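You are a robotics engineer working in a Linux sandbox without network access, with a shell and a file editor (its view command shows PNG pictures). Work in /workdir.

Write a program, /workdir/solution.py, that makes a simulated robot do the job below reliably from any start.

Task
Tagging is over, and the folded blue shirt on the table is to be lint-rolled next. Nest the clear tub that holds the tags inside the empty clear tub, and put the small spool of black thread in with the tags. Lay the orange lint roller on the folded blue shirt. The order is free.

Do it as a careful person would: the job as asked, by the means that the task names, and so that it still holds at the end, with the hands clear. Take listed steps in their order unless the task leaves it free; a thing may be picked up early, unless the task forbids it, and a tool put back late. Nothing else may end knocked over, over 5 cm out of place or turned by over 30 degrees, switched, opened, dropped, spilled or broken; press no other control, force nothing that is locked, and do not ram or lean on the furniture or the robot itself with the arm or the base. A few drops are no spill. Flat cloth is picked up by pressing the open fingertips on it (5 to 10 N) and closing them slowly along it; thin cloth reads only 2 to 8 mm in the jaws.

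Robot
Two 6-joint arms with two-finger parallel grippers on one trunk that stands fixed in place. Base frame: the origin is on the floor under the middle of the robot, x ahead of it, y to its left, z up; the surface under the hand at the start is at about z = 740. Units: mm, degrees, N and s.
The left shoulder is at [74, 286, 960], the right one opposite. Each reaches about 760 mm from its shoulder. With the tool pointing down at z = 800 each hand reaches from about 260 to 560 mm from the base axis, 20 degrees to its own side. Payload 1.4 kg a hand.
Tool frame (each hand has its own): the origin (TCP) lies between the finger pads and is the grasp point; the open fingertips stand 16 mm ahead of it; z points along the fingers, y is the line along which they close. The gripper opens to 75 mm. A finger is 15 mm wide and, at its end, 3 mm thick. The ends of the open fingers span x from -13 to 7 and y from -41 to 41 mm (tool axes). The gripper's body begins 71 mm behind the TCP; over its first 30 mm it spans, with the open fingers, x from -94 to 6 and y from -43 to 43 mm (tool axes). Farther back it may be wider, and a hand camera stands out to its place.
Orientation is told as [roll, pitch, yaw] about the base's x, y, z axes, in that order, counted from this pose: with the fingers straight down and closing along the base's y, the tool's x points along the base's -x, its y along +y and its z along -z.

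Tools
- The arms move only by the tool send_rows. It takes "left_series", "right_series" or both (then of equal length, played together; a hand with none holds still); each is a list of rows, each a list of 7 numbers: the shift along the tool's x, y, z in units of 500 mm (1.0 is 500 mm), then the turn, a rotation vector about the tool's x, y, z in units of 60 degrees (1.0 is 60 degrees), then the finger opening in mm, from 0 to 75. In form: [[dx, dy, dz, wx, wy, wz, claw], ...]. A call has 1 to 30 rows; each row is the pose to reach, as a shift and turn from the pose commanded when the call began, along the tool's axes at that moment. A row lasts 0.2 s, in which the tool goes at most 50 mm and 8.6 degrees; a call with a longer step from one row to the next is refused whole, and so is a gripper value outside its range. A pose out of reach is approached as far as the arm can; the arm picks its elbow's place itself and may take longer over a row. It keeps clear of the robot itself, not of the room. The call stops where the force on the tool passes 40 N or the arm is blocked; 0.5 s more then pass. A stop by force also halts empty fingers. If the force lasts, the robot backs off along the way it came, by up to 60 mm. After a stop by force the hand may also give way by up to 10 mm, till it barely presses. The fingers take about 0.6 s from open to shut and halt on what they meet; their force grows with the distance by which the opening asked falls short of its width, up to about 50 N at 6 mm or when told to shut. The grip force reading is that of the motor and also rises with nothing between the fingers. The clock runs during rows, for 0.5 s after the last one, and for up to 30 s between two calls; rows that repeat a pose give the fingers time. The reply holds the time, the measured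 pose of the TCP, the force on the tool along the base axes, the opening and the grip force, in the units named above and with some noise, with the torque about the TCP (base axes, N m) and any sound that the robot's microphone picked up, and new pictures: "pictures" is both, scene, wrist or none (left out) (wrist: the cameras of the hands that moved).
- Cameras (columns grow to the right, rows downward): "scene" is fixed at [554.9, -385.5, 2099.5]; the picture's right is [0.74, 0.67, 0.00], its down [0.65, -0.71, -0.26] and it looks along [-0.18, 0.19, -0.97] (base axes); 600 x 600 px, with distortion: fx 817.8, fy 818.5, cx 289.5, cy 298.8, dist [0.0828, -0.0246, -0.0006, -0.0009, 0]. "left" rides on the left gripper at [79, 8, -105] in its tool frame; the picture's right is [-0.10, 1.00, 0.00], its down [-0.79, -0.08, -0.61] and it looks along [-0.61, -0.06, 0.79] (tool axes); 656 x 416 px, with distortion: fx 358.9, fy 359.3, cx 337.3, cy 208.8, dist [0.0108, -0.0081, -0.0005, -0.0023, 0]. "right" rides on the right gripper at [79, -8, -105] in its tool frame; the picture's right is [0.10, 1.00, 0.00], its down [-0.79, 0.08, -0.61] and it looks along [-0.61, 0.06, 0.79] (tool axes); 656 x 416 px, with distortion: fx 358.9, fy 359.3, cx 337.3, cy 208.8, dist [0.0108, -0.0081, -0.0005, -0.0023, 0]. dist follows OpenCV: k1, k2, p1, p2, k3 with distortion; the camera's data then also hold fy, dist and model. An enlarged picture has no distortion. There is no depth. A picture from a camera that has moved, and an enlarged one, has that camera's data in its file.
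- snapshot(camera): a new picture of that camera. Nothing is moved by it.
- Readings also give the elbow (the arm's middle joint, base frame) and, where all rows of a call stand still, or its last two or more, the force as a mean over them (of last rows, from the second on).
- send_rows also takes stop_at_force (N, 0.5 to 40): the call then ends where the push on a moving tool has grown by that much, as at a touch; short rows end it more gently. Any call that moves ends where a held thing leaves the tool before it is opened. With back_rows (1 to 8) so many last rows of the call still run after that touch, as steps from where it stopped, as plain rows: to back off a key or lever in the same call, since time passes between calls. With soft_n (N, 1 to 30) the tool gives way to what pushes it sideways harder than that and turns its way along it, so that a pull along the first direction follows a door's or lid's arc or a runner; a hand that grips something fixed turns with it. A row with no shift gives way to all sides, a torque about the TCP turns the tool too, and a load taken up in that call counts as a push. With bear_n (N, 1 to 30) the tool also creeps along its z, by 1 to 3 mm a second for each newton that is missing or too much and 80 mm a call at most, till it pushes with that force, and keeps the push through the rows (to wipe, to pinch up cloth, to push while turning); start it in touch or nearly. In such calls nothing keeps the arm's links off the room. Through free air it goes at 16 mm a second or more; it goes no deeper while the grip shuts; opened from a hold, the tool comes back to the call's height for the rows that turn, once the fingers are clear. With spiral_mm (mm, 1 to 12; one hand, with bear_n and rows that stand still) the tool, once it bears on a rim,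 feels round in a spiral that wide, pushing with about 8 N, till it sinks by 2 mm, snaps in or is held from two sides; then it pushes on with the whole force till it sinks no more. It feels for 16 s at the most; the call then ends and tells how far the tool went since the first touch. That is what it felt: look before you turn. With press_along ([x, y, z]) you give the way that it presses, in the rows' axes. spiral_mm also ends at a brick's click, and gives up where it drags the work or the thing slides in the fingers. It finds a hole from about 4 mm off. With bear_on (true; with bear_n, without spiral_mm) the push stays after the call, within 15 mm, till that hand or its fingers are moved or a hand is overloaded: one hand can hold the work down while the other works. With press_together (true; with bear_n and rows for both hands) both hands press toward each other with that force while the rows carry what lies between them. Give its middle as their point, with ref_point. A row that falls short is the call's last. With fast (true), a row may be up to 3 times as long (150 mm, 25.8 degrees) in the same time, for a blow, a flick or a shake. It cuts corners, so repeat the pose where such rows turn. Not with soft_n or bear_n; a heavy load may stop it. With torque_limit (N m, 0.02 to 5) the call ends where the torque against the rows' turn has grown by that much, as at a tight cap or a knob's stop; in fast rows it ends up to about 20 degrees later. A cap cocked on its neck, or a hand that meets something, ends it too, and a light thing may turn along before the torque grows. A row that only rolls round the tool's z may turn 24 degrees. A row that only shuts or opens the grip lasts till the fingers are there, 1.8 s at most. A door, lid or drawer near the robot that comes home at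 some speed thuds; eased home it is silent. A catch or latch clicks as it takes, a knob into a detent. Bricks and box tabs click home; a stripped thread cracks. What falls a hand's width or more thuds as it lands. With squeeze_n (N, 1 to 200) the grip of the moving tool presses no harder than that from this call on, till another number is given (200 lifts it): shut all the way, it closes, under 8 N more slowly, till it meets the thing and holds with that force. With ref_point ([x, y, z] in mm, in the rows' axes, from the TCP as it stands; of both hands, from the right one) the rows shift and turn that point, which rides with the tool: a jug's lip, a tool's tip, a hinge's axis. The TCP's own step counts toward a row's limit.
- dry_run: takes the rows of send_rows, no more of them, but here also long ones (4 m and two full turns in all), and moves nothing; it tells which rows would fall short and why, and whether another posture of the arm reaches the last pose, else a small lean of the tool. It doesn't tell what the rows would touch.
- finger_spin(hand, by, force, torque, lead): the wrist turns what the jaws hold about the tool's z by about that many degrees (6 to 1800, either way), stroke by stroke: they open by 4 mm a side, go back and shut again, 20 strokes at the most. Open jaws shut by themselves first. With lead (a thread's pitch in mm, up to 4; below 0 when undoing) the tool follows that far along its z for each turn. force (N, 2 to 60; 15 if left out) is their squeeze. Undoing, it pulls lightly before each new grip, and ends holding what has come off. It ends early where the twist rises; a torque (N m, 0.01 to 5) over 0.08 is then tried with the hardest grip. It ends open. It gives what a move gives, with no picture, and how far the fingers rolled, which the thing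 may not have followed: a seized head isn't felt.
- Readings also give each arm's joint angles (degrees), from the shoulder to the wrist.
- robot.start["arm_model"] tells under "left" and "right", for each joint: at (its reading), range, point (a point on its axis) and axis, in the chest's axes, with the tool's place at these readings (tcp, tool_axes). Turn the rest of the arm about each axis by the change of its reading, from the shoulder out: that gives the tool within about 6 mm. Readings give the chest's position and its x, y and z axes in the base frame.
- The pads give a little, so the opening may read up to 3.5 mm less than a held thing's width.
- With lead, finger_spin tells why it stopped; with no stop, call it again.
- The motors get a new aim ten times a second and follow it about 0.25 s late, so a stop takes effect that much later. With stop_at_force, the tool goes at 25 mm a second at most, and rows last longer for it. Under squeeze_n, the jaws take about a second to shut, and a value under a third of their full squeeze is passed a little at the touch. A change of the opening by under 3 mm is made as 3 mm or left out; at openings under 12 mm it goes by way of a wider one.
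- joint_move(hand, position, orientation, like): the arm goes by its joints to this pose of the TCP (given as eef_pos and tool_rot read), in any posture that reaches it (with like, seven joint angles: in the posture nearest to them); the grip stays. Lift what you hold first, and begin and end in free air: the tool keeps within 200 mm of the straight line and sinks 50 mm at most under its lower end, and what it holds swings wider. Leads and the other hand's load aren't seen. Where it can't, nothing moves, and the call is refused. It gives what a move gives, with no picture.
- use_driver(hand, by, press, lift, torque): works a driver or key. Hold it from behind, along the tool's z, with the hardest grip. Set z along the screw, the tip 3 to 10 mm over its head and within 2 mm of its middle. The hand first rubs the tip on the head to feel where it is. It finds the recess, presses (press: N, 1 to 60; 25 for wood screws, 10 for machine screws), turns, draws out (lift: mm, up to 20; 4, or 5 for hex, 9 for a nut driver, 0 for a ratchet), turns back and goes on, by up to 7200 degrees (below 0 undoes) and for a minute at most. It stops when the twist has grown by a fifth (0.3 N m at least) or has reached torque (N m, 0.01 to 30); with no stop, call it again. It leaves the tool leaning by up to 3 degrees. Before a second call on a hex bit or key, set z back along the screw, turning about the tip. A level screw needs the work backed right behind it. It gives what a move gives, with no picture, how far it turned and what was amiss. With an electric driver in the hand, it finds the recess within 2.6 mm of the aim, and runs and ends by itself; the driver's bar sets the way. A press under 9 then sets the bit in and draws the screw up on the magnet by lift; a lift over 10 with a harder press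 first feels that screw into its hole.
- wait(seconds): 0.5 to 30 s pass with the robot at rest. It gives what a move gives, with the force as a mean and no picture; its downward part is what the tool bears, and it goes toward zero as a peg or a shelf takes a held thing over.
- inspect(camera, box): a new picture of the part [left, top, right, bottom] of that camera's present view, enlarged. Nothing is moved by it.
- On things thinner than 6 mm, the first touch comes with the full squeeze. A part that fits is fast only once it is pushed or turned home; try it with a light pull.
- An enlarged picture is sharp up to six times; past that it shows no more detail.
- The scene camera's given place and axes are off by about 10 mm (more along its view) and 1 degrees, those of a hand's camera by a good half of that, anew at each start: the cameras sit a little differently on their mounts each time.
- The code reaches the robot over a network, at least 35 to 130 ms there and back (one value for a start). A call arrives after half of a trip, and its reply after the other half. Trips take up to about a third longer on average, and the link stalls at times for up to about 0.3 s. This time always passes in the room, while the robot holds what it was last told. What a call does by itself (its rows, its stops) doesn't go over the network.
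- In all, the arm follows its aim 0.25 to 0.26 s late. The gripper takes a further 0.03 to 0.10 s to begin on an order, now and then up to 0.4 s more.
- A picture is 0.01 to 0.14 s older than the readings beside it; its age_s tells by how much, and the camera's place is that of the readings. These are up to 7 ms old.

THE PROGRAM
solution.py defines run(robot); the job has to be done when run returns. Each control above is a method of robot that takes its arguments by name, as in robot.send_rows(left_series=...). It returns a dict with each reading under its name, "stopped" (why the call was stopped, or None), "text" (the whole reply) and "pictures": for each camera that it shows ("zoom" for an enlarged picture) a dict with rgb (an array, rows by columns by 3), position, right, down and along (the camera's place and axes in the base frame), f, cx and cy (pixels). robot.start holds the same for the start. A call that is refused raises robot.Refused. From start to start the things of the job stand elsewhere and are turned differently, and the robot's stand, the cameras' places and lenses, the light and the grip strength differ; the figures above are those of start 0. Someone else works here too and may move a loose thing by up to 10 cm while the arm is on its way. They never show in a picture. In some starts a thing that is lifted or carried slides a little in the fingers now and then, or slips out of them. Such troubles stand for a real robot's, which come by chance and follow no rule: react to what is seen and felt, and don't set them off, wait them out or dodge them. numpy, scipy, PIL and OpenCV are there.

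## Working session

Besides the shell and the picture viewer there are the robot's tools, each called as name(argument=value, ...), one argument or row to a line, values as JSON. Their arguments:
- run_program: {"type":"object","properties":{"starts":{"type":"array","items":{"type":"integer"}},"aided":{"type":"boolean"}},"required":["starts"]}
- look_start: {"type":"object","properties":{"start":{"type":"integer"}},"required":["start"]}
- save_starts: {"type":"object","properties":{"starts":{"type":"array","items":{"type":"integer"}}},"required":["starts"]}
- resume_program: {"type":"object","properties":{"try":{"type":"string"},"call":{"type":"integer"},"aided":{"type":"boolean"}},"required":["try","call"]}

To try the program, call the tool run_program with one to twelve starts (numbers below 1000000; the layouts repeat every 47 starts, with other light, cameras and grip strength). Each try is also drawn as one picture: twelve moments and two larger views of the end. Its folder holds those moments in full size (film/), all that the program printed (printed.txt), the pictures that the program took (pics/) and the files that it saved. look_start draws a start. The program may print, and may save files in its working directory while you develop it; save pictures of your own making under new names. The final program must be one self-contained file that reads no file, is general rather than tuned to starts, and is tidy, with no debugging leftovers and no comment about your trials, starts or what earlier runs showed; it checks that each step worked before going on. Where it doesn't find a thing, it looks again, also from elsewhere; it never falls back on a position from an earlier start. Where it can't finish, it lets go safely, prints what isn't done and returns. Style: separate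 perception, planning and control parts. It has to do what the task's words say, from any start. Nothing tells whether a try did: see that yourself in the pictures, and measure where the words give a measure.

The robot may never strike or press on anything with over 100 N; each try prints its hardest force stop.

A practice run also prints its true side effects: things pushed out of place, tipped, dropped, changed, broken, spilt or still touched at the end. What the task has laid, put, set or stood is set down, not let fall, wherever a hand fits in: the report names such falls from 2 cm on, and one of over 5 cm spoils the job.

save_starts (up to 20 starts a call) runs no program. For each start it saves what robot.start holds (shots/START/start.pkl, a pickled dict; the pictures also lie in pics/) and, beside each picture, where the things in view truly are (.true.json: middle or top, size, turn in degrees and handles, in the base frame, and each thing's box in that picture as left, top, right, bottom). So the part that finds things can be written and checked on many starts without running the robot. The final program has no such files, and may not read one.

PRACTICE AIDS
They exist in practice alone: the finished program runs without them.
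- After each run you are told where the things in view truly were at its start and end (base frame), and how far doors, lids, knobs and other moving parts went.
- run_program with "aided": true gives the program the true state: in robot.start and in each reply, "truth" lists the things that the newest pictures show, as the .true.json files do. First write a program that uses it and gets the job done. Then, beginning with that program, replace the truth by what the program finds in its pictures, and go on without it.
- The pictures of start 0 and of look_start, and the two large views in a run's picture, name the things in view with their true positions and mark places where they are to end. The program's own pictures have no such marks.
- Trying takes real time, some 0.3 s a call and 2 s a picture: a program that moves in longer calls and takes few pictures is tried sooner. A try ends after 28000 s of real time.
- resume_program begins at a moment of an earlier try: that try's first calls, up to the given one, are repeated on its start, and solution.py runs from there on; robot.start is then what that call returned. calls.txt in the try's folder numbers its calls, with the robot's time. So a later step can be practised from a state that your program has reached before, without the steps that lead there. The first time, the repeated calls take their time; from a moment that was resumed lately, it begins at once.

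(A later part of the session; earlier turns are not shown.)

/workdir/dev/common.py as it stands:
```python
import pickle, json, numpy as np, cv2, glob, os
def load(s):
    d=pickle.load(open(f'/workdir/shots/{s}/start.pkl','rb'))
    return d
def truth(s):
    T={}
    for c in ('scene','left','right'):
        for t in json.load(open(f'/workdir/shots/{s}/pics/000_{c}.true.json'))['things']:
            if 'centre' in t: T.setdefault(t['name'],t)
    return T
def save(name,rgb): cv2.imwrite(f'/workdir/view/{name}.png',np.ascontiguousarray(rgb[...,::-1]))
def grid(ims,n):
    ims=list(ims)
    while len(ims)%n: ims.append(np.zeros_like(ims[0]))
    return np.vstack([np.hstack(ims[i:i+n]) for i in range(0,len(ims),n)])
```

View /workdir/view/a.png

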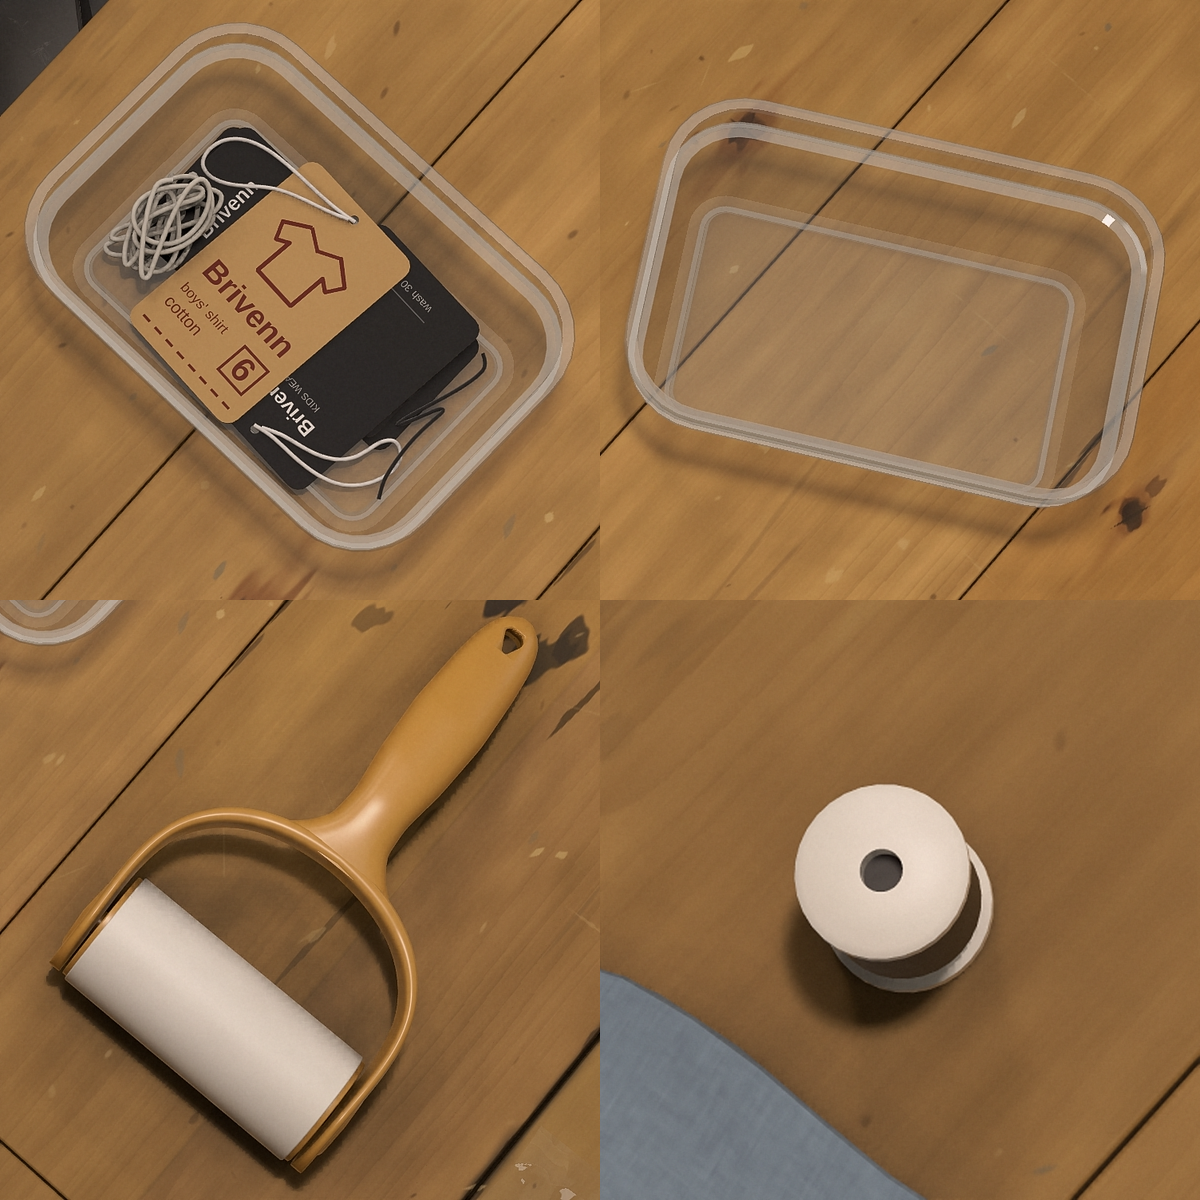

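View /workdir/view/b.png

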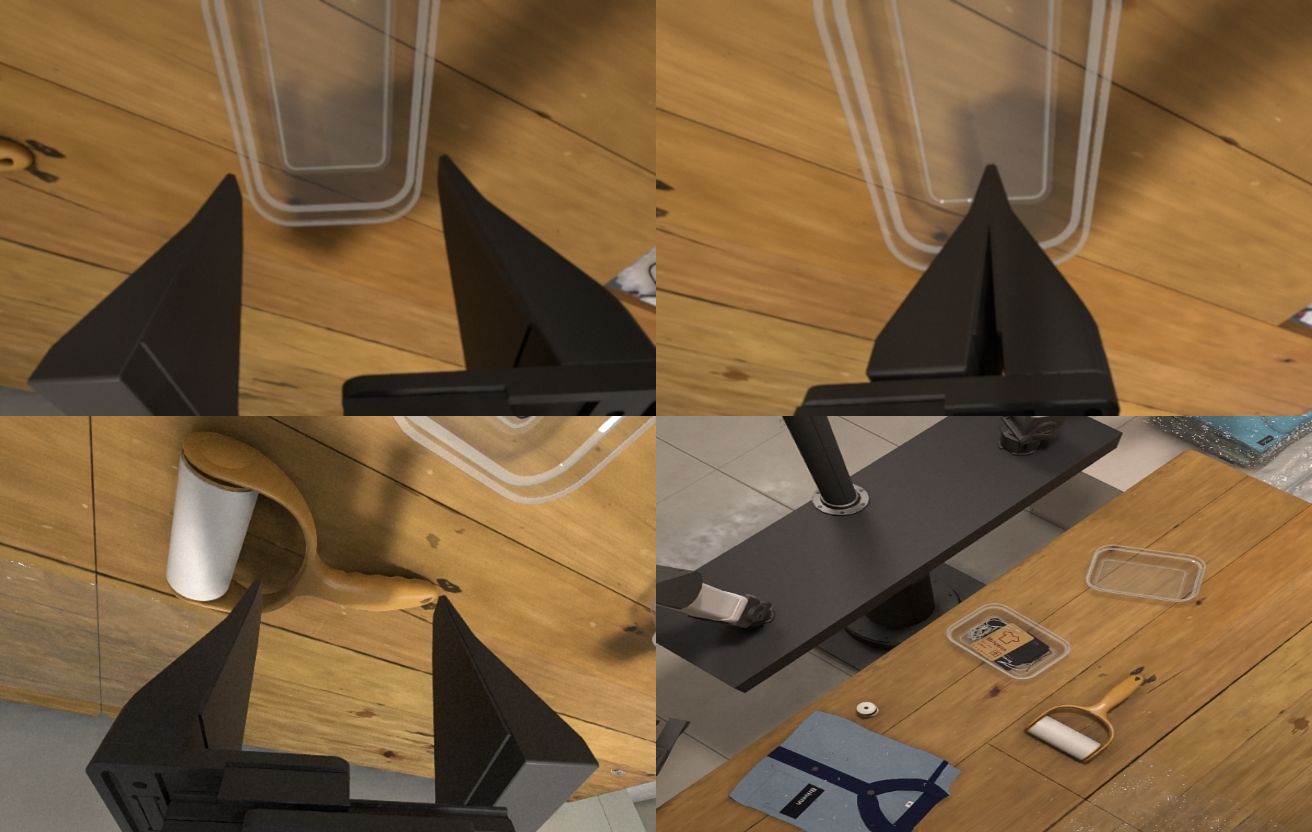

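```bash
cd /workdir; mkdir -p parts; cat > parts/00_head.py <<'E'
"""Nest the tag tub in the empty tub, put the spool in with the tags, lay the lint roller on the shirt.

Units are mm, radians and N unless a name says otherwise. Poses are 4 x 4 matrices.
"""
import itertools
from dataclasses import dataclass, field

import cv2
import numpy as np
from scipy.spatial.transform import Rotation

TABLE_Z = 740.0
HANDS = ("left", "right")
UP = np.array([0.0, 0.0, 1.0])
FINGERS_DOWN = np.diag([-1.0, 1.0, -1.0])
rad = np.radians


# ======================================================================================
# Geometry
# ======================================================================================

def make_pose(rotation=np.eye(3), position=(0.0, 0.0, 0.0)):
    pose = np.eye(4)
    pose[:3, :3] = rotation
    pose[:3, 3] = position
    return pose


def turn(vector):
    return Rotation.from_rotvec(vector).as_matrix()


def turn_vector(rotation):
    return Rotation.from_matrix(rotation).as_rotvec()


def flat_pose(x, y, yaw, z=TABLE_Z):
    return make_pose(turn([0.0, 0.0, yaw]), (x, y, z))


def inverse(pose):
    return make_pose(pose[:3, :3].T, -pose[:3, :3].T @ pose[:3, 3])


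def transform(pose, points):
    return np.asarray(points, float) @ pose[:3, :3].T + pose[:3, 3]


def shifted(pose, shift):
    return make_pose(pose[:3, :3], pose[:3, 3] + shift)


def raised(pose, height):
    return shifted(pose, height * UP)


def yaw_of(pose):
    return np.arctan2(pose[1, 0], pose[0, 0])


def tilt_of(pose):
    return np.arccos(np.clip(pose[2, 2], -1.0, 1.0))


def levelled(pose, z=TABLE_Z):
    return flat_pose(pose[0, 3], pose[1, 3], yaw_of(pose), z)


def gap_between(a, b):
    """Distance and angle from one pose to another."""
    return (np.linalg.norm(a[:3, 3] - b[:3, 3]),
            np.linalg.norm(turn_vector(a[:3, :3].T @ b[:3, :3])))


def blend(a, b, share):
    rotation = a[:3, :3] @ turn(share * turn_vector(a[:3, :3].T @ b[:3, :3]))
    return make_pose(rotation, a[:3, 3] + share * (b[:3, 3] - a[:3, 3]))


def unit(vectors):
    vectors = np.asarray(vectors, float)
    return vectors / np.maximum(np.linalg.norm(vectors, axis=-1, keepdims=True), 1e-9)


def wrap(angle, period=2 * np.pi):
    return (angle + period / 2) % period - period / 2


def read_tool_pose(reply, hand):
    rotation = Rotation.from_euler("xyz", reply[hand + "_tool_rot"], degrees=True).as_matrix()
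    return make_pose(rotation @ FINGERS_DOWN, reply[hand + "_eef_pos"])

E
cat > parts/40_kin.py <<'E'
class Kinematics:
    """Closed-form inverse kinematics of one arm: a swivel, three parallel hinges, a side hinge, a roll."""

    JOINTS = [0, 1, 3, 4, 5, 6]

    def __init__(self, start, hand):
        model = start["arm_model"][hand]
        chest = make_pose(np.array(start["chest axes"], float).T, start["chest position"])
        points = transform(chest, model["point"])[self.JOINTS]
        axes = unit(np.array(model["axis"], float)[self.JOINTS] @ chest[:3, :3].T)
        tool = chest @ make_pose(np.array(model["tool_axes"], float).T, model["tcp"])
        self.limits = rad(np.array(model["range"], float)[self.JOINTS])
        self.base = points[0, :2]
        self.shoulder = np.array([np.linalg.norm(points[1, :2] - self.base), points[1, 2]])
        self.upper_arm = np.linalg.norm(points[2] - points[1])
        self.forearm = np.linalg.norm(points[3] - points[2])
        wrist = points[5] + axes[5] * ((points[4] - points[5]) @ axes[5])
        self.wrist_link = np.linalg.norm(wrist - points[3])
        self.wrist_in_tool = transform(inverse(tool), wrist)
        outward = unit(np.append(points[3, :2] - self.base, 0.0))
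        across = np.cross(UP, outward)
        side_axis = unit(np.cross(across, tool[:3, 2]))
        own_axes = np.array([UP, across, across, across, side_axis, tool[:3, 2]])
        self.signs = np.sign(np.sum(own_axes * axes, axis=1))
        angles = self._angles(tool[None])[0][0]
        self.zero = wrap(rad(np.array(model["at"], float)[self.JOINTS]) - self.signs * angles)

    def _angles(self, poses):
        tool_y, tool_z = poses[:, :3, 1], poses[:, :3, 2]
        wrist = poses[:, :3, :3] @ self.wrist_in_tool + poses[:, :3, 3]
        offset = wrist[:, :2] - self.base
        swivel = np.arctan2(offset[:, 1], offset[:, 0])
        outward = np.stack([np.cos(swivel), np.sin(swivel), 0 * swivel], axis=1)
        across = np.cross(UP, outward)
        link_pitch = np.arctan2(-tool_z[:, 2], np.sum(tool_z * outward, axis=1))
        out = np.linalg.norm(offset, axis=1) - self.wrist_link * np.cos(link_pitch) - self.shoulder[0]
        up = wrist[:, 2] + self.wrist_link * np.sin(link_pitch) - self.shoulder[1]
        span = np.hypot(out, up)
        a, b = self.upper_arm, self.forearm
        bend = np.arccos(np.clip((span ** 2 - a * a - b * b) / (2 * a * b), -1.0, 1.0))
        lift = np.arctan2(-up, out) - np.arctan2(b * np.sin(bend), a + b * np.cos(bend))
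        side = np.arcsin(np.clip(np.sum(tool_z * across, axis=1), -1.0, 1.0))
        side_axis = unit(np.cross(across, tool_z))
        unrolled_y = np.cross(tool_z, side_axis)
        roll = np.arctan2(-np.sum(tool_y * side_axis, axis=1), np.sum(tool_y * unrolled_y, axis=1))
        angles = np.stack([swivel, lift, bend, link_pitch - lift - bend, side, roll], axis=1)
        return angles, a + b - span

    def solve(self, poses):
        """Joint angles for tool poses, and how much farther the arm could stretch at each."""
        angles, spare = self._angles(np.asarray(poses).reshape(-1, 4, 4))
        middle = self.limits.mean(axis=1)
        return wrap(self.signs * angles + self.zero - middle) + middle, spare

    def margin(self, poses):
        """Room left to the nearest limit, in mm of stretch or degrees of a joint; below zero is out of reach."""
        joints, spare = self.solve(poses)
        room = np.minimum(joints - self.limits[:, 0], self.limits[:, 1] - joints)
        return np.minimum(np.degrees(room.min(axis=1)), spare)

    def readings(self, pose):
        return np.insert(np.degrees(self.solve(pose)[0][0]), 2, 0.0).tolist()

E
cat > dev/lib.py <<'E'
import glob
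for _f in sorted(glob.glob('/workdir/parts/*.py')):
    exec(compile(open(_f).read(),_f,'exec'))
E
python3 -c "
import sys; sys.path.insert(0,'dev')
from common import *
from lib import *
np.set_printoptions(precision=1,suppress=True,linewidth=200)
log=pickle.load(open('runs/003_start0/log.pkl','rb'))
d=load(0)
for h in HANDS:
    K=Kinematics(d,h); print(K.base,K.shoulder,K.upper_arm,K.forearm,K.wrist_link,K.wrist_in_tool,K.signs,np.degrees(K.zero))
    for r in [log[-2]]+[load(s) for s in (3,6,9)]:
        print(h,np.array(K.readings(read_tool_pose(r,h))),r[h+'_joint angles'],K.margin(read_tool_pose(r,h)))
print(log[-1].keys())
np.set_printoptions(precision=3)
for s in range(4):
  d=load(s)
  for h in HANDS:
    p=d['pictures'][h]; C=make_pose(np.array([p['right'],p['down'],p['along']]).T,p['position'])
    M=inverse(read_tool_pose(d,h))@C; print(s,h,M[:3,3],M[:3,2],p['cx'],p['cy'],p['fy'],p['dist'])
print(json.load(open('shots/1/pics/000_scene.true.json'))['things'][:3])
print([t for c in ('scene','left','right') for t in json.load(open(f'shots/1/pics/000_{c}.true.json'))['things'] if 'lower' in t['name']])
"

```

```text
[ 60. 300.] [ 20. 960.] 263.95207964035444 252.20040153148366 73.99337620104565 [ -44.    -0.  -166.3] [-1.  1.  1.  1. -1. -1.] [ -0.   90.   13.8 -13.8  90.4  -0. ]
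left [12.9 30.2  0.  95.1 53.9 90.5 40.7] [13.0, 30.2, 0.0, 95.1, 53.9, 89.9, 40.8] [34.1]
left [-24.3   1.2   0.  102.9  75.7  90.4 -24.1] [-24.3, 1.2, 0.0, 102.9, 75.8, 90.1, -24.1] [12.3]
left [51.2 31.3  0.  62.9 83.3 90.9 50.9] [51.2, 31.2, 0.0, 63.0, 83.2, 89.5, 50.9] [4.7]
left [-16.7   6.5   0.   97.7  76.5  89.8 -16.7] [-16.7, 6.5, 0.0, 97.8, 76.4, 90.7, -16.6] [11.5]
[  59.8 -300. ] [ 20. 960.] 263.9906817330551 252.20504067969537 74.0566748171898 [ -43.9   -0.1 -166.3] [1. 1. 1. 1. 1. 1.] [  0.   90.   13.8 -13.8  89.3   0. ]
right [-65.2   7.9   0.   91.7  80.2  88.9  -0.2] [-65.2, 7.9, 0.0, 91.8, 80.1, 90.4, -0.2] [7.8]
right [  0.2   3.7   0.  100.1  75.8  88.8  -0.3] [0.3, 3.7, 0.0, 100.2, 75.8, 90.5, -0.2] [12.2]
right [-17.3   6.9   0.   91.4  82.2  89.4 -17.7] [-17.3, 6.9, 0.0, 91.5, 82.1, 89.9, -17.7] [5.8]
right [ 7.5  2.4  0.  92.2 85.1 89.7  7.5] [7.5, 2.4, 0.0, 92.2, 85.2, 89.6, 7.5] [2.9]
dict_keys(['stopped', 'text', 'taken', 'truth', 'pictures'])
0 left [  79.101    7.557 -104.482] [-0.609 -0.058  0.791] 337.3 208.8 359.3 [ 0.011 -0.008 -0.001 -0.002  0.   ]
0 right [  78.84    -7.509 -104.569] [-0.609  0.06   0.791] 337.3 208.8 359.3 [ 0.011 -0.008 -0.001 -0.002  0.   ]
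1 left [  79.253    8.365 -104.465] [-0.61 -0.06  0.79] 337.3 208.8 359.3 [ 0.011 -0.008 -0.001 -0.002  0.   ]
1 right [  79.634   -8.283 -105.155] [-0.61   0.058  0.79 ] 337.3 208.8 359.3 [ 0.011 -0.008 -0.001 -0.002  0.   ]
2 left [  79.363    7.897 -104.635] [-0.611 -0.059  0.789] 337.3 208.8 359.3 [ 0.011 -0.008 -0.001 -0.002  0.   ]
2 right [  79.018   -8.7   -104.87 ] [-0.611  0.06   0.789] 337.3 208.8 359.3 [ 0.011 -0.008 -0.001 -0.002  0.   ]
3 left [  79.591    7.861 -104.526] [-0.609 -0.059  0.791] 337.3 208.8 359.3 [ 0.011 -0.008 -0.001 -0.002  0.   ]
3 right [  78.921   -8.421 -104.745] [-0.61   0.06   0.791] 337.3 208.8 359.3 [ 0.011 -0.008 -0.001 -0.002  0.   ]
[{'name': 'tag tub', 'centre': [500.0, -40.0, 765.0], 'size': [125.0, 179.0, 51.0], 'yaw': -90.0, 'tilt': 0, 'foot_top_z': [740.0, 791.0], 'box': [268, 284, 364, 388]}, {'name': 'lower plastic tub', 'top': [545.0, 269.0, 742.0], 'size': [86.0, 140.0], 'yaw': 27.0}, {'name': 'thread spool', 'centre': [356.0, -68.0, 761.0], 'size': [28.0, 28.0, 43.0], 'yaw': 2.0, 'tilt': 0, 'foot_top_z': [740.0, 783.0], 'box': [254, 275, 269, 293]}]
[{'name': 'lower plastic tub', 'top': [545.0, 269.0, 742.0], 'size': [86.0, 140.0], 'yaw': 27.0}, {'name': 'lower plastic tub', 'top': [545.0, 269.0, 742.0], 'size': [86.0, 140.0], 'yaw': 27.0}, {'name': 'lower plastic tub', 'top': [545.0, 269.0, 742.0], 'size': [86.0, 140.0], 'yaw': 27.0}]
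```

```bash
cd /workdir; sed -i 's/own_axes = np.array(\[UP, across, across, across, side_axis, tool\[:3, 2\]\])/own_axes = np.array([UP, across, across, across, -side_axis, tool[:3, 2]])/' parts/40_kin.py
cat >> dev/common.py <<'E'
def truth(s):
    T={}
    for c in ('scene','left','right'):
        for t in json.load(open(f'/workdir/shots/{s}/pics/000_{c}.true.json'))['things']:
            if 'centre' in t: T.setdefault(t['name'],t)
            elif 'top' in t: T.setdefault(t['name'],dict(t,centre=[t['top'][0],t['top'][1],765.]))
    return T
def as_dict(things):
    T={}
    for t in things:
        if 'centre' in t: T[t['name']]=t
    for t in things:
        if 'top' in t: T.setdefault(t['name'],dict(t,centre=[t['top'][0],t['top'][1],765.]))
    return T
E
cat > solution.py <<'E'
import sys; sys.path.insert(0,'/workdir/dev')
from lib import *
from common import as_dict
import pickle
def down(yaw,lean=0.,lean_dir=0.):
    return turn(lean*np.array([np.sin(lean_dir),-np.cos(lean_dir),0]))@turn([0,0,yaw])@FINGERS_DOWN
def run(robot):
    st=robot.start; K={h:Kinematics(st,h) for h in HANDS}
    log=[]; rng=np.random.default_rng(int(st['pictures']['scene']['position'][0]))
    def jm(h,P):
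        return robot.joint_move(hand=h,position=P[:3,3].tolist(),orientation=Rotation.from_matrix(P[:3,:3]@FINGERS_DOWN).as_euler('xyz',degrees=True).tolist(),like=K[h].readings(P))
    park={h:make_pose(down(s*rad(70)),[160,s*570,990]) for h,s in (('left',1),('right',-1))}
    for h in HANDS: jm(h,park[h])
    r=robot.snapshot(camera='scene'); T=as_dict(st['truth']); T.update(as_dict(r['truth']))
    log.append(dict(kind='scene',pic=r['pictures']['scene']))
    for i in range(3):
        for j in range(3):
            r=robot.inspect(camera='scene',box=[j*195,i*195,j*195+210,i*195+210]); log.append(dict(kind='tile',pic=r['pictures']['zoom']))
    for h,names in (('right',['thread spool','tag tub','lint roller','folded blue shirt']),('left',['tag tub','lower plastic tub'])):
        for n in names:
            c=np.array(T[n]['centre']); az=np.arctan2(*(c[:2]-K[h].base)[::-1])
            for z,back in ((900,30),(835,0)):
                roll=rad(rng.choice([0,0,45,-45,90,-90])) if z<900 else 0
                for lean in (0,10,20,30,40):
                    P=make_pose(down(az+roll,rad(lean),az),[c[0]-back*np.cos(az),c[1]-back*np.sin(az),z+lean*0.8])
                    if K[h].margin(P)[0]>4: break
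                else: continue
                try: m=jm(h,P)
                except robot.Refused as e: print('refused',e); continue
                r=robot.snapshot(camera=h)
                log.append(dict(kind='wrist',hand=h,name=n,cmd=P,read={k:v for k,v in m.items() if k.startswith(h)},pic=r['pictures'][h]))
        jm(h,raised(P,60)) if K[h].margin(raised(P,60))[0]>2 else None
        jm(h,park[h])
    pickle.dump(dict(T=T,log=log,start=st),open('log.pkl','wb'))
E
python3 -c "
import sys; sys.path.insert(0,'dev')
from common import *
from lib import *
np.set_printoptions(precision=1,suppress=True,linewidth=200)
d=load(0)
for h in HANDS:
    K=Kinematics(d,h)
    for r in [load(s) for s in (3,6)]:
        print(h,np.array(K.readings(read_tool_pose(r,h))),r[h+'_joint angles'],K.margin(read_tool_pose(r,h)))
print([s for s in range(40) if 'lower plastic tub' not in truth(s)])
"
```

```text
left [-24.3   1.2   0.  102.9  75.7  90.1 -24.1] [-24.3, 1.2, 0.0, 102.9, 75.8, 90.1, -24.1] [12.3]
left [51.2 31.3  0.  62.9 83.3 89.5 50.9] [51.2, 31.2, 0.0, 63.0, 83.2, 89.5, 50.9] [4.7]
right [  0.2   3.7   0.  100.1  75.8  90.5  -0.3] [0.3, 3.7, 0.0, 100.2, 75.8, 90.5, -0.2] [12.2]
right [-17.3   6.9   0.   91.4  82.2  89.9 -17.7] [-17.3, 6.9, 0.0, 91.5, 82.1, 89.9, -17.7] [5.8]
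[]
```

run_program(
  starts=[0,3,7,9,12],
  aided=true,
)

```text
start 0: the program ran to its end; ended at 25 s after 40 calls; force stops 0; side effects: none; picture: runs/004_start0/film.png
truly, at the start (base frame, mm): tag tub middle [369.0, -82.0, 765.0], turned 87.0 degrees; lower plastic tub top [417.0, 193.0, 742.0], turned 118.0 degrees; thread spool middle [317.0, -341.0, 761.0], turned -66.0 degrees; tag tub top [369.0, -82.0, 742.0], turned 87.0 degrees; lint roller middle [576.0, -113.0, 763.0], turned -179.0 degrees; folded blue shirt middle [403.0, -481.0, 742.0], its own corners [[510.0, -437.0, 741.0], [518.0, -489.0, 741.0], [484.0, -393.0, 742.0], [508.0, -538.0, 743.0]], 30% lying open; tag string middle [333.0, -49.0, 748.0]; hank of tag string middle [314.0, -88.0, 753.0]; bare black tag card middle [353.0, -70.0, 746.0], turned 86.0 degrees; bare black tag card middle [351.0, -70.0, 745.0], turned 90.0 degrees; strung brown hang tag middle [358.0, -82.0, 747.0], turned -8.0 degrees; bare black tag card middle [381.0, -71.0, 743.0], turned 88.0 degrees; strung black hang tag middle [392.0, -83.0, 747.0], turned 173.0 degrees; tag string middle [412.0, -113.0, 746.0]; lower plastic tub middle [417.0, 193.0, 765.0], turned 118.0 degrees; length of tag string middle [430.0, -79.0, 744.0]
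truly, at the end (base frame, mm): tag tub middle [369.0, -82.0, 765.0], turned 87.0 degrees; lower plastic tub top [417.0, 193.0, 742.0], turned 118.0 degrees; thread spool middle [317.0, -341.0, 761.0], turned -66.0 degrees; tag tub top [369.0, -82.0, 742.0], turned 87.0 degrees; lint roller middle [576.0, -113.0, 763.0], turned -179.0 degrees; folded blue shirt middle [403.0, -481.0, 742.0], its own corners [[510.0, -437.0, 741.0], [518.0, -489.0, 741.0], [484.0, -393.0, 742.0], [508.0, -538.0, 743.0]], 30% lying open; shirt button middle [350.0, -489.0, 744.0], turned -81.0 degrees; shirt button middle [447.0, -474.0, 746.0], turned -81.0 degrees
truly, parts that move: sticky roll turns from 0 (shut) to 360 (open) degrees: -5.9 at the start, -5.9 to -5.9 on the way, -5.9 at the end

start 3: the program ran to its end; ended at 19 s after 30 calls; force stops 0; side effects: none; picture: runs/004_start3/film.png
truly, at the start (base frame, mm): tag tub middle [360.0, 197.0, 765.0], turned -143.0 degrees; lower plastic tub top [171.0, 471.0, 742.0], turned -168.0 degrees; thread spool middle [467.0, 74.0, 761.0], turned -31.0 degrees; tag tub top [360.0, 197.0, 742.0], turned -143.0 degrees; lint roller middle [487.0, 467.0, 763.0], turned -140.0 degrees; folded blue shirt middle [660.0, 51.0, 742.0], its own corners [[705.0, 158.0, 741.0], [748.0, 127.0, 741.0], [656.0, 171.0, 742.0], [775.0, 85.0, 743.0]], 30% lying open; lower plastic tub middle [171.0, 471.0, 765.0], turned -168.0 degrees; length of tag string middle [320.0, 242.0, 744.0]; tag string middle [357.0, 250.0, 746.0]; strung black hang tag middle [347.0, 215.0, 747.0], turned -58.0 degrees; bare black tag card middle [344.0, 200.0, 743.0], turned -143.0 degrees; bare black tag card middle [348.0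, 195.0, 745.0], turned -143.0 degrees; strung brown hang tag middle [367.0, 188.0, 747.0], turned 122.0 degrees; bare black tag card middle [361.0, 177.0, 746.0], turned -144.0 degrees; sticky roll middle [542.0, 401.0, 763.0], turned to -5.7 degrees (shut 0.0, open 360.0); tag string middle [357.0, 148.0, 748.0]
truly, at the end (base frame, mm): tag tub middle [360.0, 197.0, 765.0], turned -143.0 degrees; lower plastic tub top [171.0, 471.0, 742.0], turned -168.0 degrees; thread spool middle [467.0, 74.0, 761.0], turned -31.0 degrees; tag tub top [360.0, 197.0, 742.0], turned -143.0 degrees; lint roller middle [487.0, 467.0, 763.0], turned -140.0 degrees; folded blue shirt middle [660.0, 51.0, 742.0], its own corners [[705.0, 158.0, 741.0], [748.0, 127.0, 741.0], [656.0, 171.0, 742.0], [775.0, 85.0, 743.0]], 30% lying open; lower plastic tub middle [171.0, 471.0, 765.0], turned -168.0 degrees; length of tag string middle [320.0, 242.0, 744.0]; tag string middle [357.0, 250.0, 746.0]
truly, parts that move: sticky roll turns from 0 (shut) to 360 (open) degrees: -5.7 at the start, -5.7 to -5.7 on the way, -5.7 at the end
refused it found no way there; nothing moved

start 7: the program ran to its end; ended at 26 s after 35 calls; force stops 0; side effects: none; picture: runs/004_start7/film.png
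truly, at the start (base frame, mm): tag tub middle [426.0, -126.0, 765.0], turned 72.0 degrees; lower plastic tub top [412.0, 87.0, 742.0], turned -151.0 degrees; thread spool middle [311.0, -366.0, 761.0], turned 32.0 degrees; tag tub top [426.0, -126.0, 742.0], turned 72.0 degrees; lint roller middle [716.0, -126.0, 763.0], turned 149.0 degrees; folded blue shirt middle [453.0, -531.0, 742.0], its own corners [[560.0, -487.0, 741.0], [568.0, -539.0, 741.0], [534.0, -443.0, 742.0], [558.0, -588.0, 743.0]], 30% lying open; lower plastic tub middle [412.0, 87.0, 765.0], turned -151.0 degrees; hank of tag string middle [371.0, -118.0, 753.0]; tag string middle [400.0, -85.0, 748.0]; strung brown hang tag middle [415.0, -123.0, 747.0], turned -23.0 degrees; tag string middle [460.0, -166.0, 746.0]; bare black tag card middle [413.0, -110.0, 746.0], turned 71.0 degrees; bare black tag card middle [411.0, -109.0, 745.0], turned 74.0 degrees; strung black hang tag middle [448.0, -133.0, 747.0], turned 157.0 degrees; bare black tag card middle [441.0, -119.0, 743.0], turned 72.0 degrees; length of tag string middle [485.0, -140.0, 744.0]
truly, at the end (base frame, mm): tag tub middle [426.0, -126.0, 765.0], turned 72.0 degrees; lower plastic tub top [412.0, 87.0, 742.0], turned -151.0 degrees; thread spool middle [386.0, -311.0, 761.0], turned 29.0 degrees; tag tub top [426.0, -126.0, 742.0], turned 72.0 degrees; lint roller middle [716.0, -126.0, 763.0], turned 149.0 degrees; folded blue shirt middle [453.0, -531.0, 742.0], its own corners [[560.0, -487.0, 741.0], [568.0, -539.0, 741.0], [534.0, -443.0, 742.0], [558.0, -588.0, 743.0]], 30% lying open; shirt button middle [400.0, -539.0, 744.0], turned -81.0 degrees; shirt button middle [497.0, -524.0, 746.0], turned -81.0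 degrees
truly, parts that move: sticky roll turns from 0 (shut) to 360 (open) degrees: -5.9 at the start, -5.9 to -5.9 on the way, -5.9 at the end

start 9: the program ran to its end; ended at 28 s after 40 calls; force stops 0; side effects: none; picture: runs/004_start9/film.png
truly, at the start (base frame, mm): tag tub middle [398.0, -80.0, 765.0], turned 96.0 degrees; lower plastic tub top [540.0, 156.0, 742.0], turned -148.0 degrees; thread spool middle [339.0, -184.0, 761.0], turned -113.0 degrees; tag tub top [398.0, -80.0, 742.0], turned 96.0 degrees; lint roller middle [517.0, -240.0, 763.0], turned -90.0 degrees; folded blue shirt middle [453.0, -481.0, 742.0], its own corners [[560.0, -437.0, 741.0], [568.0, -489.0, 741.0], [534.0, -393.0, 742.0], [558.0, -538.0, 743.0]], 30% lying open; hank of tag string middle [344.0, -95.0, 753.0]; strung brown hang tag middle [387.0, -81.0, 747.0], turned 1.0 degrees; bare black tag card middle [380.0, -70.0, 746.0], turned 95.0 degrees; bare black tag card middle [378.0, -71.0, 745.0], turned 98.0 degrees; tag string middle [358.0, -53.0, 748.0]; tag string middle [445.0, -104.0, 746.0]; strung black hang tag middle [420.0, -78.0, 747.0], turned -179.0 degrees; bare black tag card middle [409.0, -67.0, 743.0], turned 96.0 degrees; shirt button middle [400.0, -489.0, 744.0], turned -81.0 degrees; length of tag string middle [457.0, -68.0, 744.0]
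truly, at the end (base frame, mm): tag tub middle [398.0, -80.0, 765.0], turned 96.0 degrees; lower plastic tub top [540.0, 156.0, 742.0], turned -148.0 degrees; thread spool middle [339.0, -184.0, 761.0], turned -113.0 degrees; tag tub top [398.0, -80.0, 742.0], turned 96.0 degrees; lint roller middle [517.0, -240.0, 763.0], turned -90.0 degrees; folded blue shirt middle [453.0, -481.0, 742.0], its own corners [[560.0, -437.0, 741.0], [568.0, -489.0, 741.0], [534.0, -393.0, 742.0], [558.0, -538.0, 743.0]], 30% lying open; shirt button middle [400.0, -489.0, 744.0], turned -81.0 degrees; shirt button middle [497.0, -474.0, 746.0], turned -81.0 degrees
truly, parts that move: sticky roll turns from 0 (shut) to 360 (open) degrees: -5.9 at the start, -5.9 to -5.9 on the way, -5.9 at the end

start 12: the program ran to its end; ended at 25 s after 40 calls; force stops 0; side effects: none; picture: runs/004_start12/film.png
truly, at the start (base frame, mm): tag tub middle [309.0, -130.0, 765.0], turned -55.0 degrees; lower plastic tub top [467.0, 143.0, 742.0], turned -132.0 degrees; thread spool middle [318.0, -285.0, 761.0], turned -6.0 degrees; tag tub top [309.0, -130.0, 742.0], turned -55.0 degrees; lint roller middle [634.0, -90.0, 763.0], turned 178.0 degrees; folded blue shirt middle [403.0, -481.0, 742.0], its own corners [[510.0, -436.0, 741.0], [518.0, -489.0, 741.0], [484.0, -393.0, 742.0], [508.0, -538.0, 743.0]], 30% lying open; hank of tag string middle [349.0, -90.0, 753.0]; length of tag string middle [263.0, -169.0, 744.0]; strung brown hang tag middle [318.0, -123.0, 747.0], turned -149.0 degrees; strung black hang tag middle [291.0, -143.0, 747.0], turned 31.0 degrees; tag string middle [257.0, -133.0, 746.0]; bare black tag card middle [306.0, -146.0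, 743.0], turned -54.0 degrees; bare black tag card middle [330.0, -129.0, 746.0], turned -56.0 degrees; bare black tag card middle [311.0, -142.0, 745.0], turned -54.0 degrees; bare black tag card middle [331.0, -128.0, 745.0], turned -52.0 degrees; tag string middle [358.0, -134.0, 748.0]
truly, at the end (base frame, mm): tag tub middle [309.0, -130.0, 765.0], turned -55.0 degrees; lower plastic tub top [467.0, 143.0, 742.0], turned -132.0 degrees; thread spool middle [392.0, -298.0, 761.0], turned -8.0 degrees; tag tub top [309.0, -130.0, 742.0], turned -55.0 degrees; lint roller middle [634.0, -90.0, 763.0], turned 178.0 degrees; folded blue shirt middle [403.0, -481.0, 742.0], its own corners [[510.0, -436.0, 741.0], [518.0, -489.0, 741.0], [484.0, -393.0, 742.0], [508.0, -538.0, 743.0]], 30% lying open; shirt button middle [350.0, -489.0, 744.0], turned -81.0 degrees; shirt button middle [447.0, -474.0, 746.0], turned -81.0 degrees
truly, parts that move: sticky roll turns from 0 (shut) to 360 (open) degrees: -5.9 at the start, -5.9 to -5.9 on the way, -5.9 at the end
```

```bash
cd /workdir
cat > parts/10_camera.py <<'E'

# ======================================================================================
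# Perception: pictures
# ======================================================================================

class View:
    """A picture with the lens and the pose of the camera that took it."""

    def __init__(self, picture):
        self.rgb = np.asarray(picture["rgb"])
        self.height, self.width = self.rgb.shape[:2]
        self.focal = np.array([picture["f"], picture.get("fy", picture["f"])], float)
        self.centre = np.array([picture["cx"], picture["cy"]], float)
        self.dist = np.array(picture.get("dist", np.zeros(5)), float)
        axes = np.array([picture["right"], picture["down"], picture["along"]], float).T
        self.read_pose = make_pose(Rotation.from_matrix(axes).as_matrix(), picture["position"])
        self.pose = self.read_pose
        self.blocked = np.zeros((self.height, self.width), np.uint8)
        self.log_rgb = np.log(self.rgb.astype(np.float32) + 8.0)

    def pixels(self, local):
        """Pixels of points given in the camera's own axes."""
        depth = np.maximum(local[..., 2], 1e-3)
        x, y = np.clip(local[..., 0] / depth, -1.6, 1.6), np.clip(local[..., 1] / depth, -1.6, 1.6)
        k1, k2, p1, p2, k3 = self.dist
        r2 = np.minimum(x * x + y * y, 1.6)
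        gain = 1 + r2 * (k1 + r2 * (k2 + r2 * k3))
        u = x * gain + 2 * p1 * x * y + p2 * (r2 + 2 * x * x)
        v = y * gain + 2 * p2 * x * y + p1 * (r2 + 2 * y * y)
        return np.stack([u, v], axis=-1) * self.focal + self.centre

    def project(self, points, pose=None):
        return self.pixels(transform(inverse(self.pose if pose is None else pose), points))

    def rays(self, pixels):
        """Directions, in the camera's own axes, that these pixels look along."""
        pixels = np.asarray(pixels, float)
        flat = (pixels - self.centre) / self.focal
        for _ in range(6):
            local = np.concatenate([flat, np.ones_like(flat[..., :1])], axis=-1)
            flat = flat + (pixels - self.pixels(local)) / self.focal
        return np.concatenate([flat, np.ones_like(flat[..., :1])], axis=-1)

    def on_level(self, pixels, z):
        rays = self.rays(pixels) @ self.pose[:3, :3].T
        return self.pose[:3, 3] + rays * ((z - self.pose[2, 3]) / np.minimum(rays[..., 2:], -1e-3))

    def pixels_per_mm(self, points):
        return self.focal[0] / np.maximum(transform(inverse(self.pose), points)[..., 2], 1.0)

    def sees(self, pixels, border=2):
        u, v = pixels[..., 0], pixels[..., 1]
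        inside = (u > border) & (v > border) & (u < self.width - 1 - border) & (v < self.height - 1 - border)
        return inside & (sample(self.blocked, pixels) == 0)

    def whiteness(self):
        """Blue over red: high on white and clear plastic, low on wood, and little changed by shade."""
        return self.log_rgb[..., 2] - self.log_rgb[..., 0]

    def lightness(self):
        return self.log_rgb[..., :2].mean(axis=2)


def sample(image, pixels):
    shape = pixels.shape[:-1]
    flat = np.asarray(pixels, np.float32).reshape(-1, 2)
    count = len(flat)
    flat = np.concatenate([flat, np.zeros((-count % 512 or 512, 2), np.float32)]).reshape(-1, 512, 2)
    values = cv2.remap(image, flat, None, cv2.INTER_LINEAR, borderMode=cv2.BORDER_REPLICATE)
    return values.reshape((-1,) + image.shape[2:])[:count].reshape(shape + image.shape[2:])


def blur(image, sigma):
    return cv2.GaussianBlur(image, (0, 0), sigma) if sigma > 0.3 else image


def masked_blur(image, mask, sigma):
    weight = mask.astype(np.float32)
    return blur(image * weight, sigma) / np.maximum(blur(weight, sigma), 1e-3)


def disc(radius):
    size = 2 * int(round(radius)) + 1
    return cv2.getStructuringElement(cv2.MORPH_ELLIPSE, (size, size))


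class Grid:
    """A level raster over the table: columns run along x, rows along y."""

    def __init__(self, low, high, step):
        self.low, self.step = np.asarray(low, float), step
        self.columns, self.rows = np.ceil((np.asarray(high) - self.low) / step).astype(int)

    def points(self, z):
        x, y = np.meshgrid(np.arange(self.columns), np.arange(self.rows))
        return np.stack([x * self.step + self.low[0], y * self.step + self.low[1], np.full(x.shape, z)], axis=-1)

    def cells(self, points):
        return (np.asarray(points)[..., :2] - self.low) / self.step

    def place(self, cells):
        return np.asarray(cells) * self.step + self.low

    def render(self, view, image, z):
        """The image as seen from straight above on the level z, and where the view shows that level."""
        pixels = view.project(self.points(z))
        return sample(image, pixels), view.sees(pixels)

E
cat > dev/t1.py <<'E'
import sys; sys.path.insert(0,'/workdir/dev')
from common import *
from lib import *
D=pickle.load(open('/workdir/runs/004_start9/log.pkl','rb'))
ims=[]
for e in D['log']:
    if e['kind']=='wrist': ims.append(cv2.resize(e['pic']['rgb'],None,fx=.5,fy=.5,interpolation=cv2.INTER_AREA))
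save('a',grid(ims,4))
E
python3 dev/t1.py
```

```text
(no output)
```

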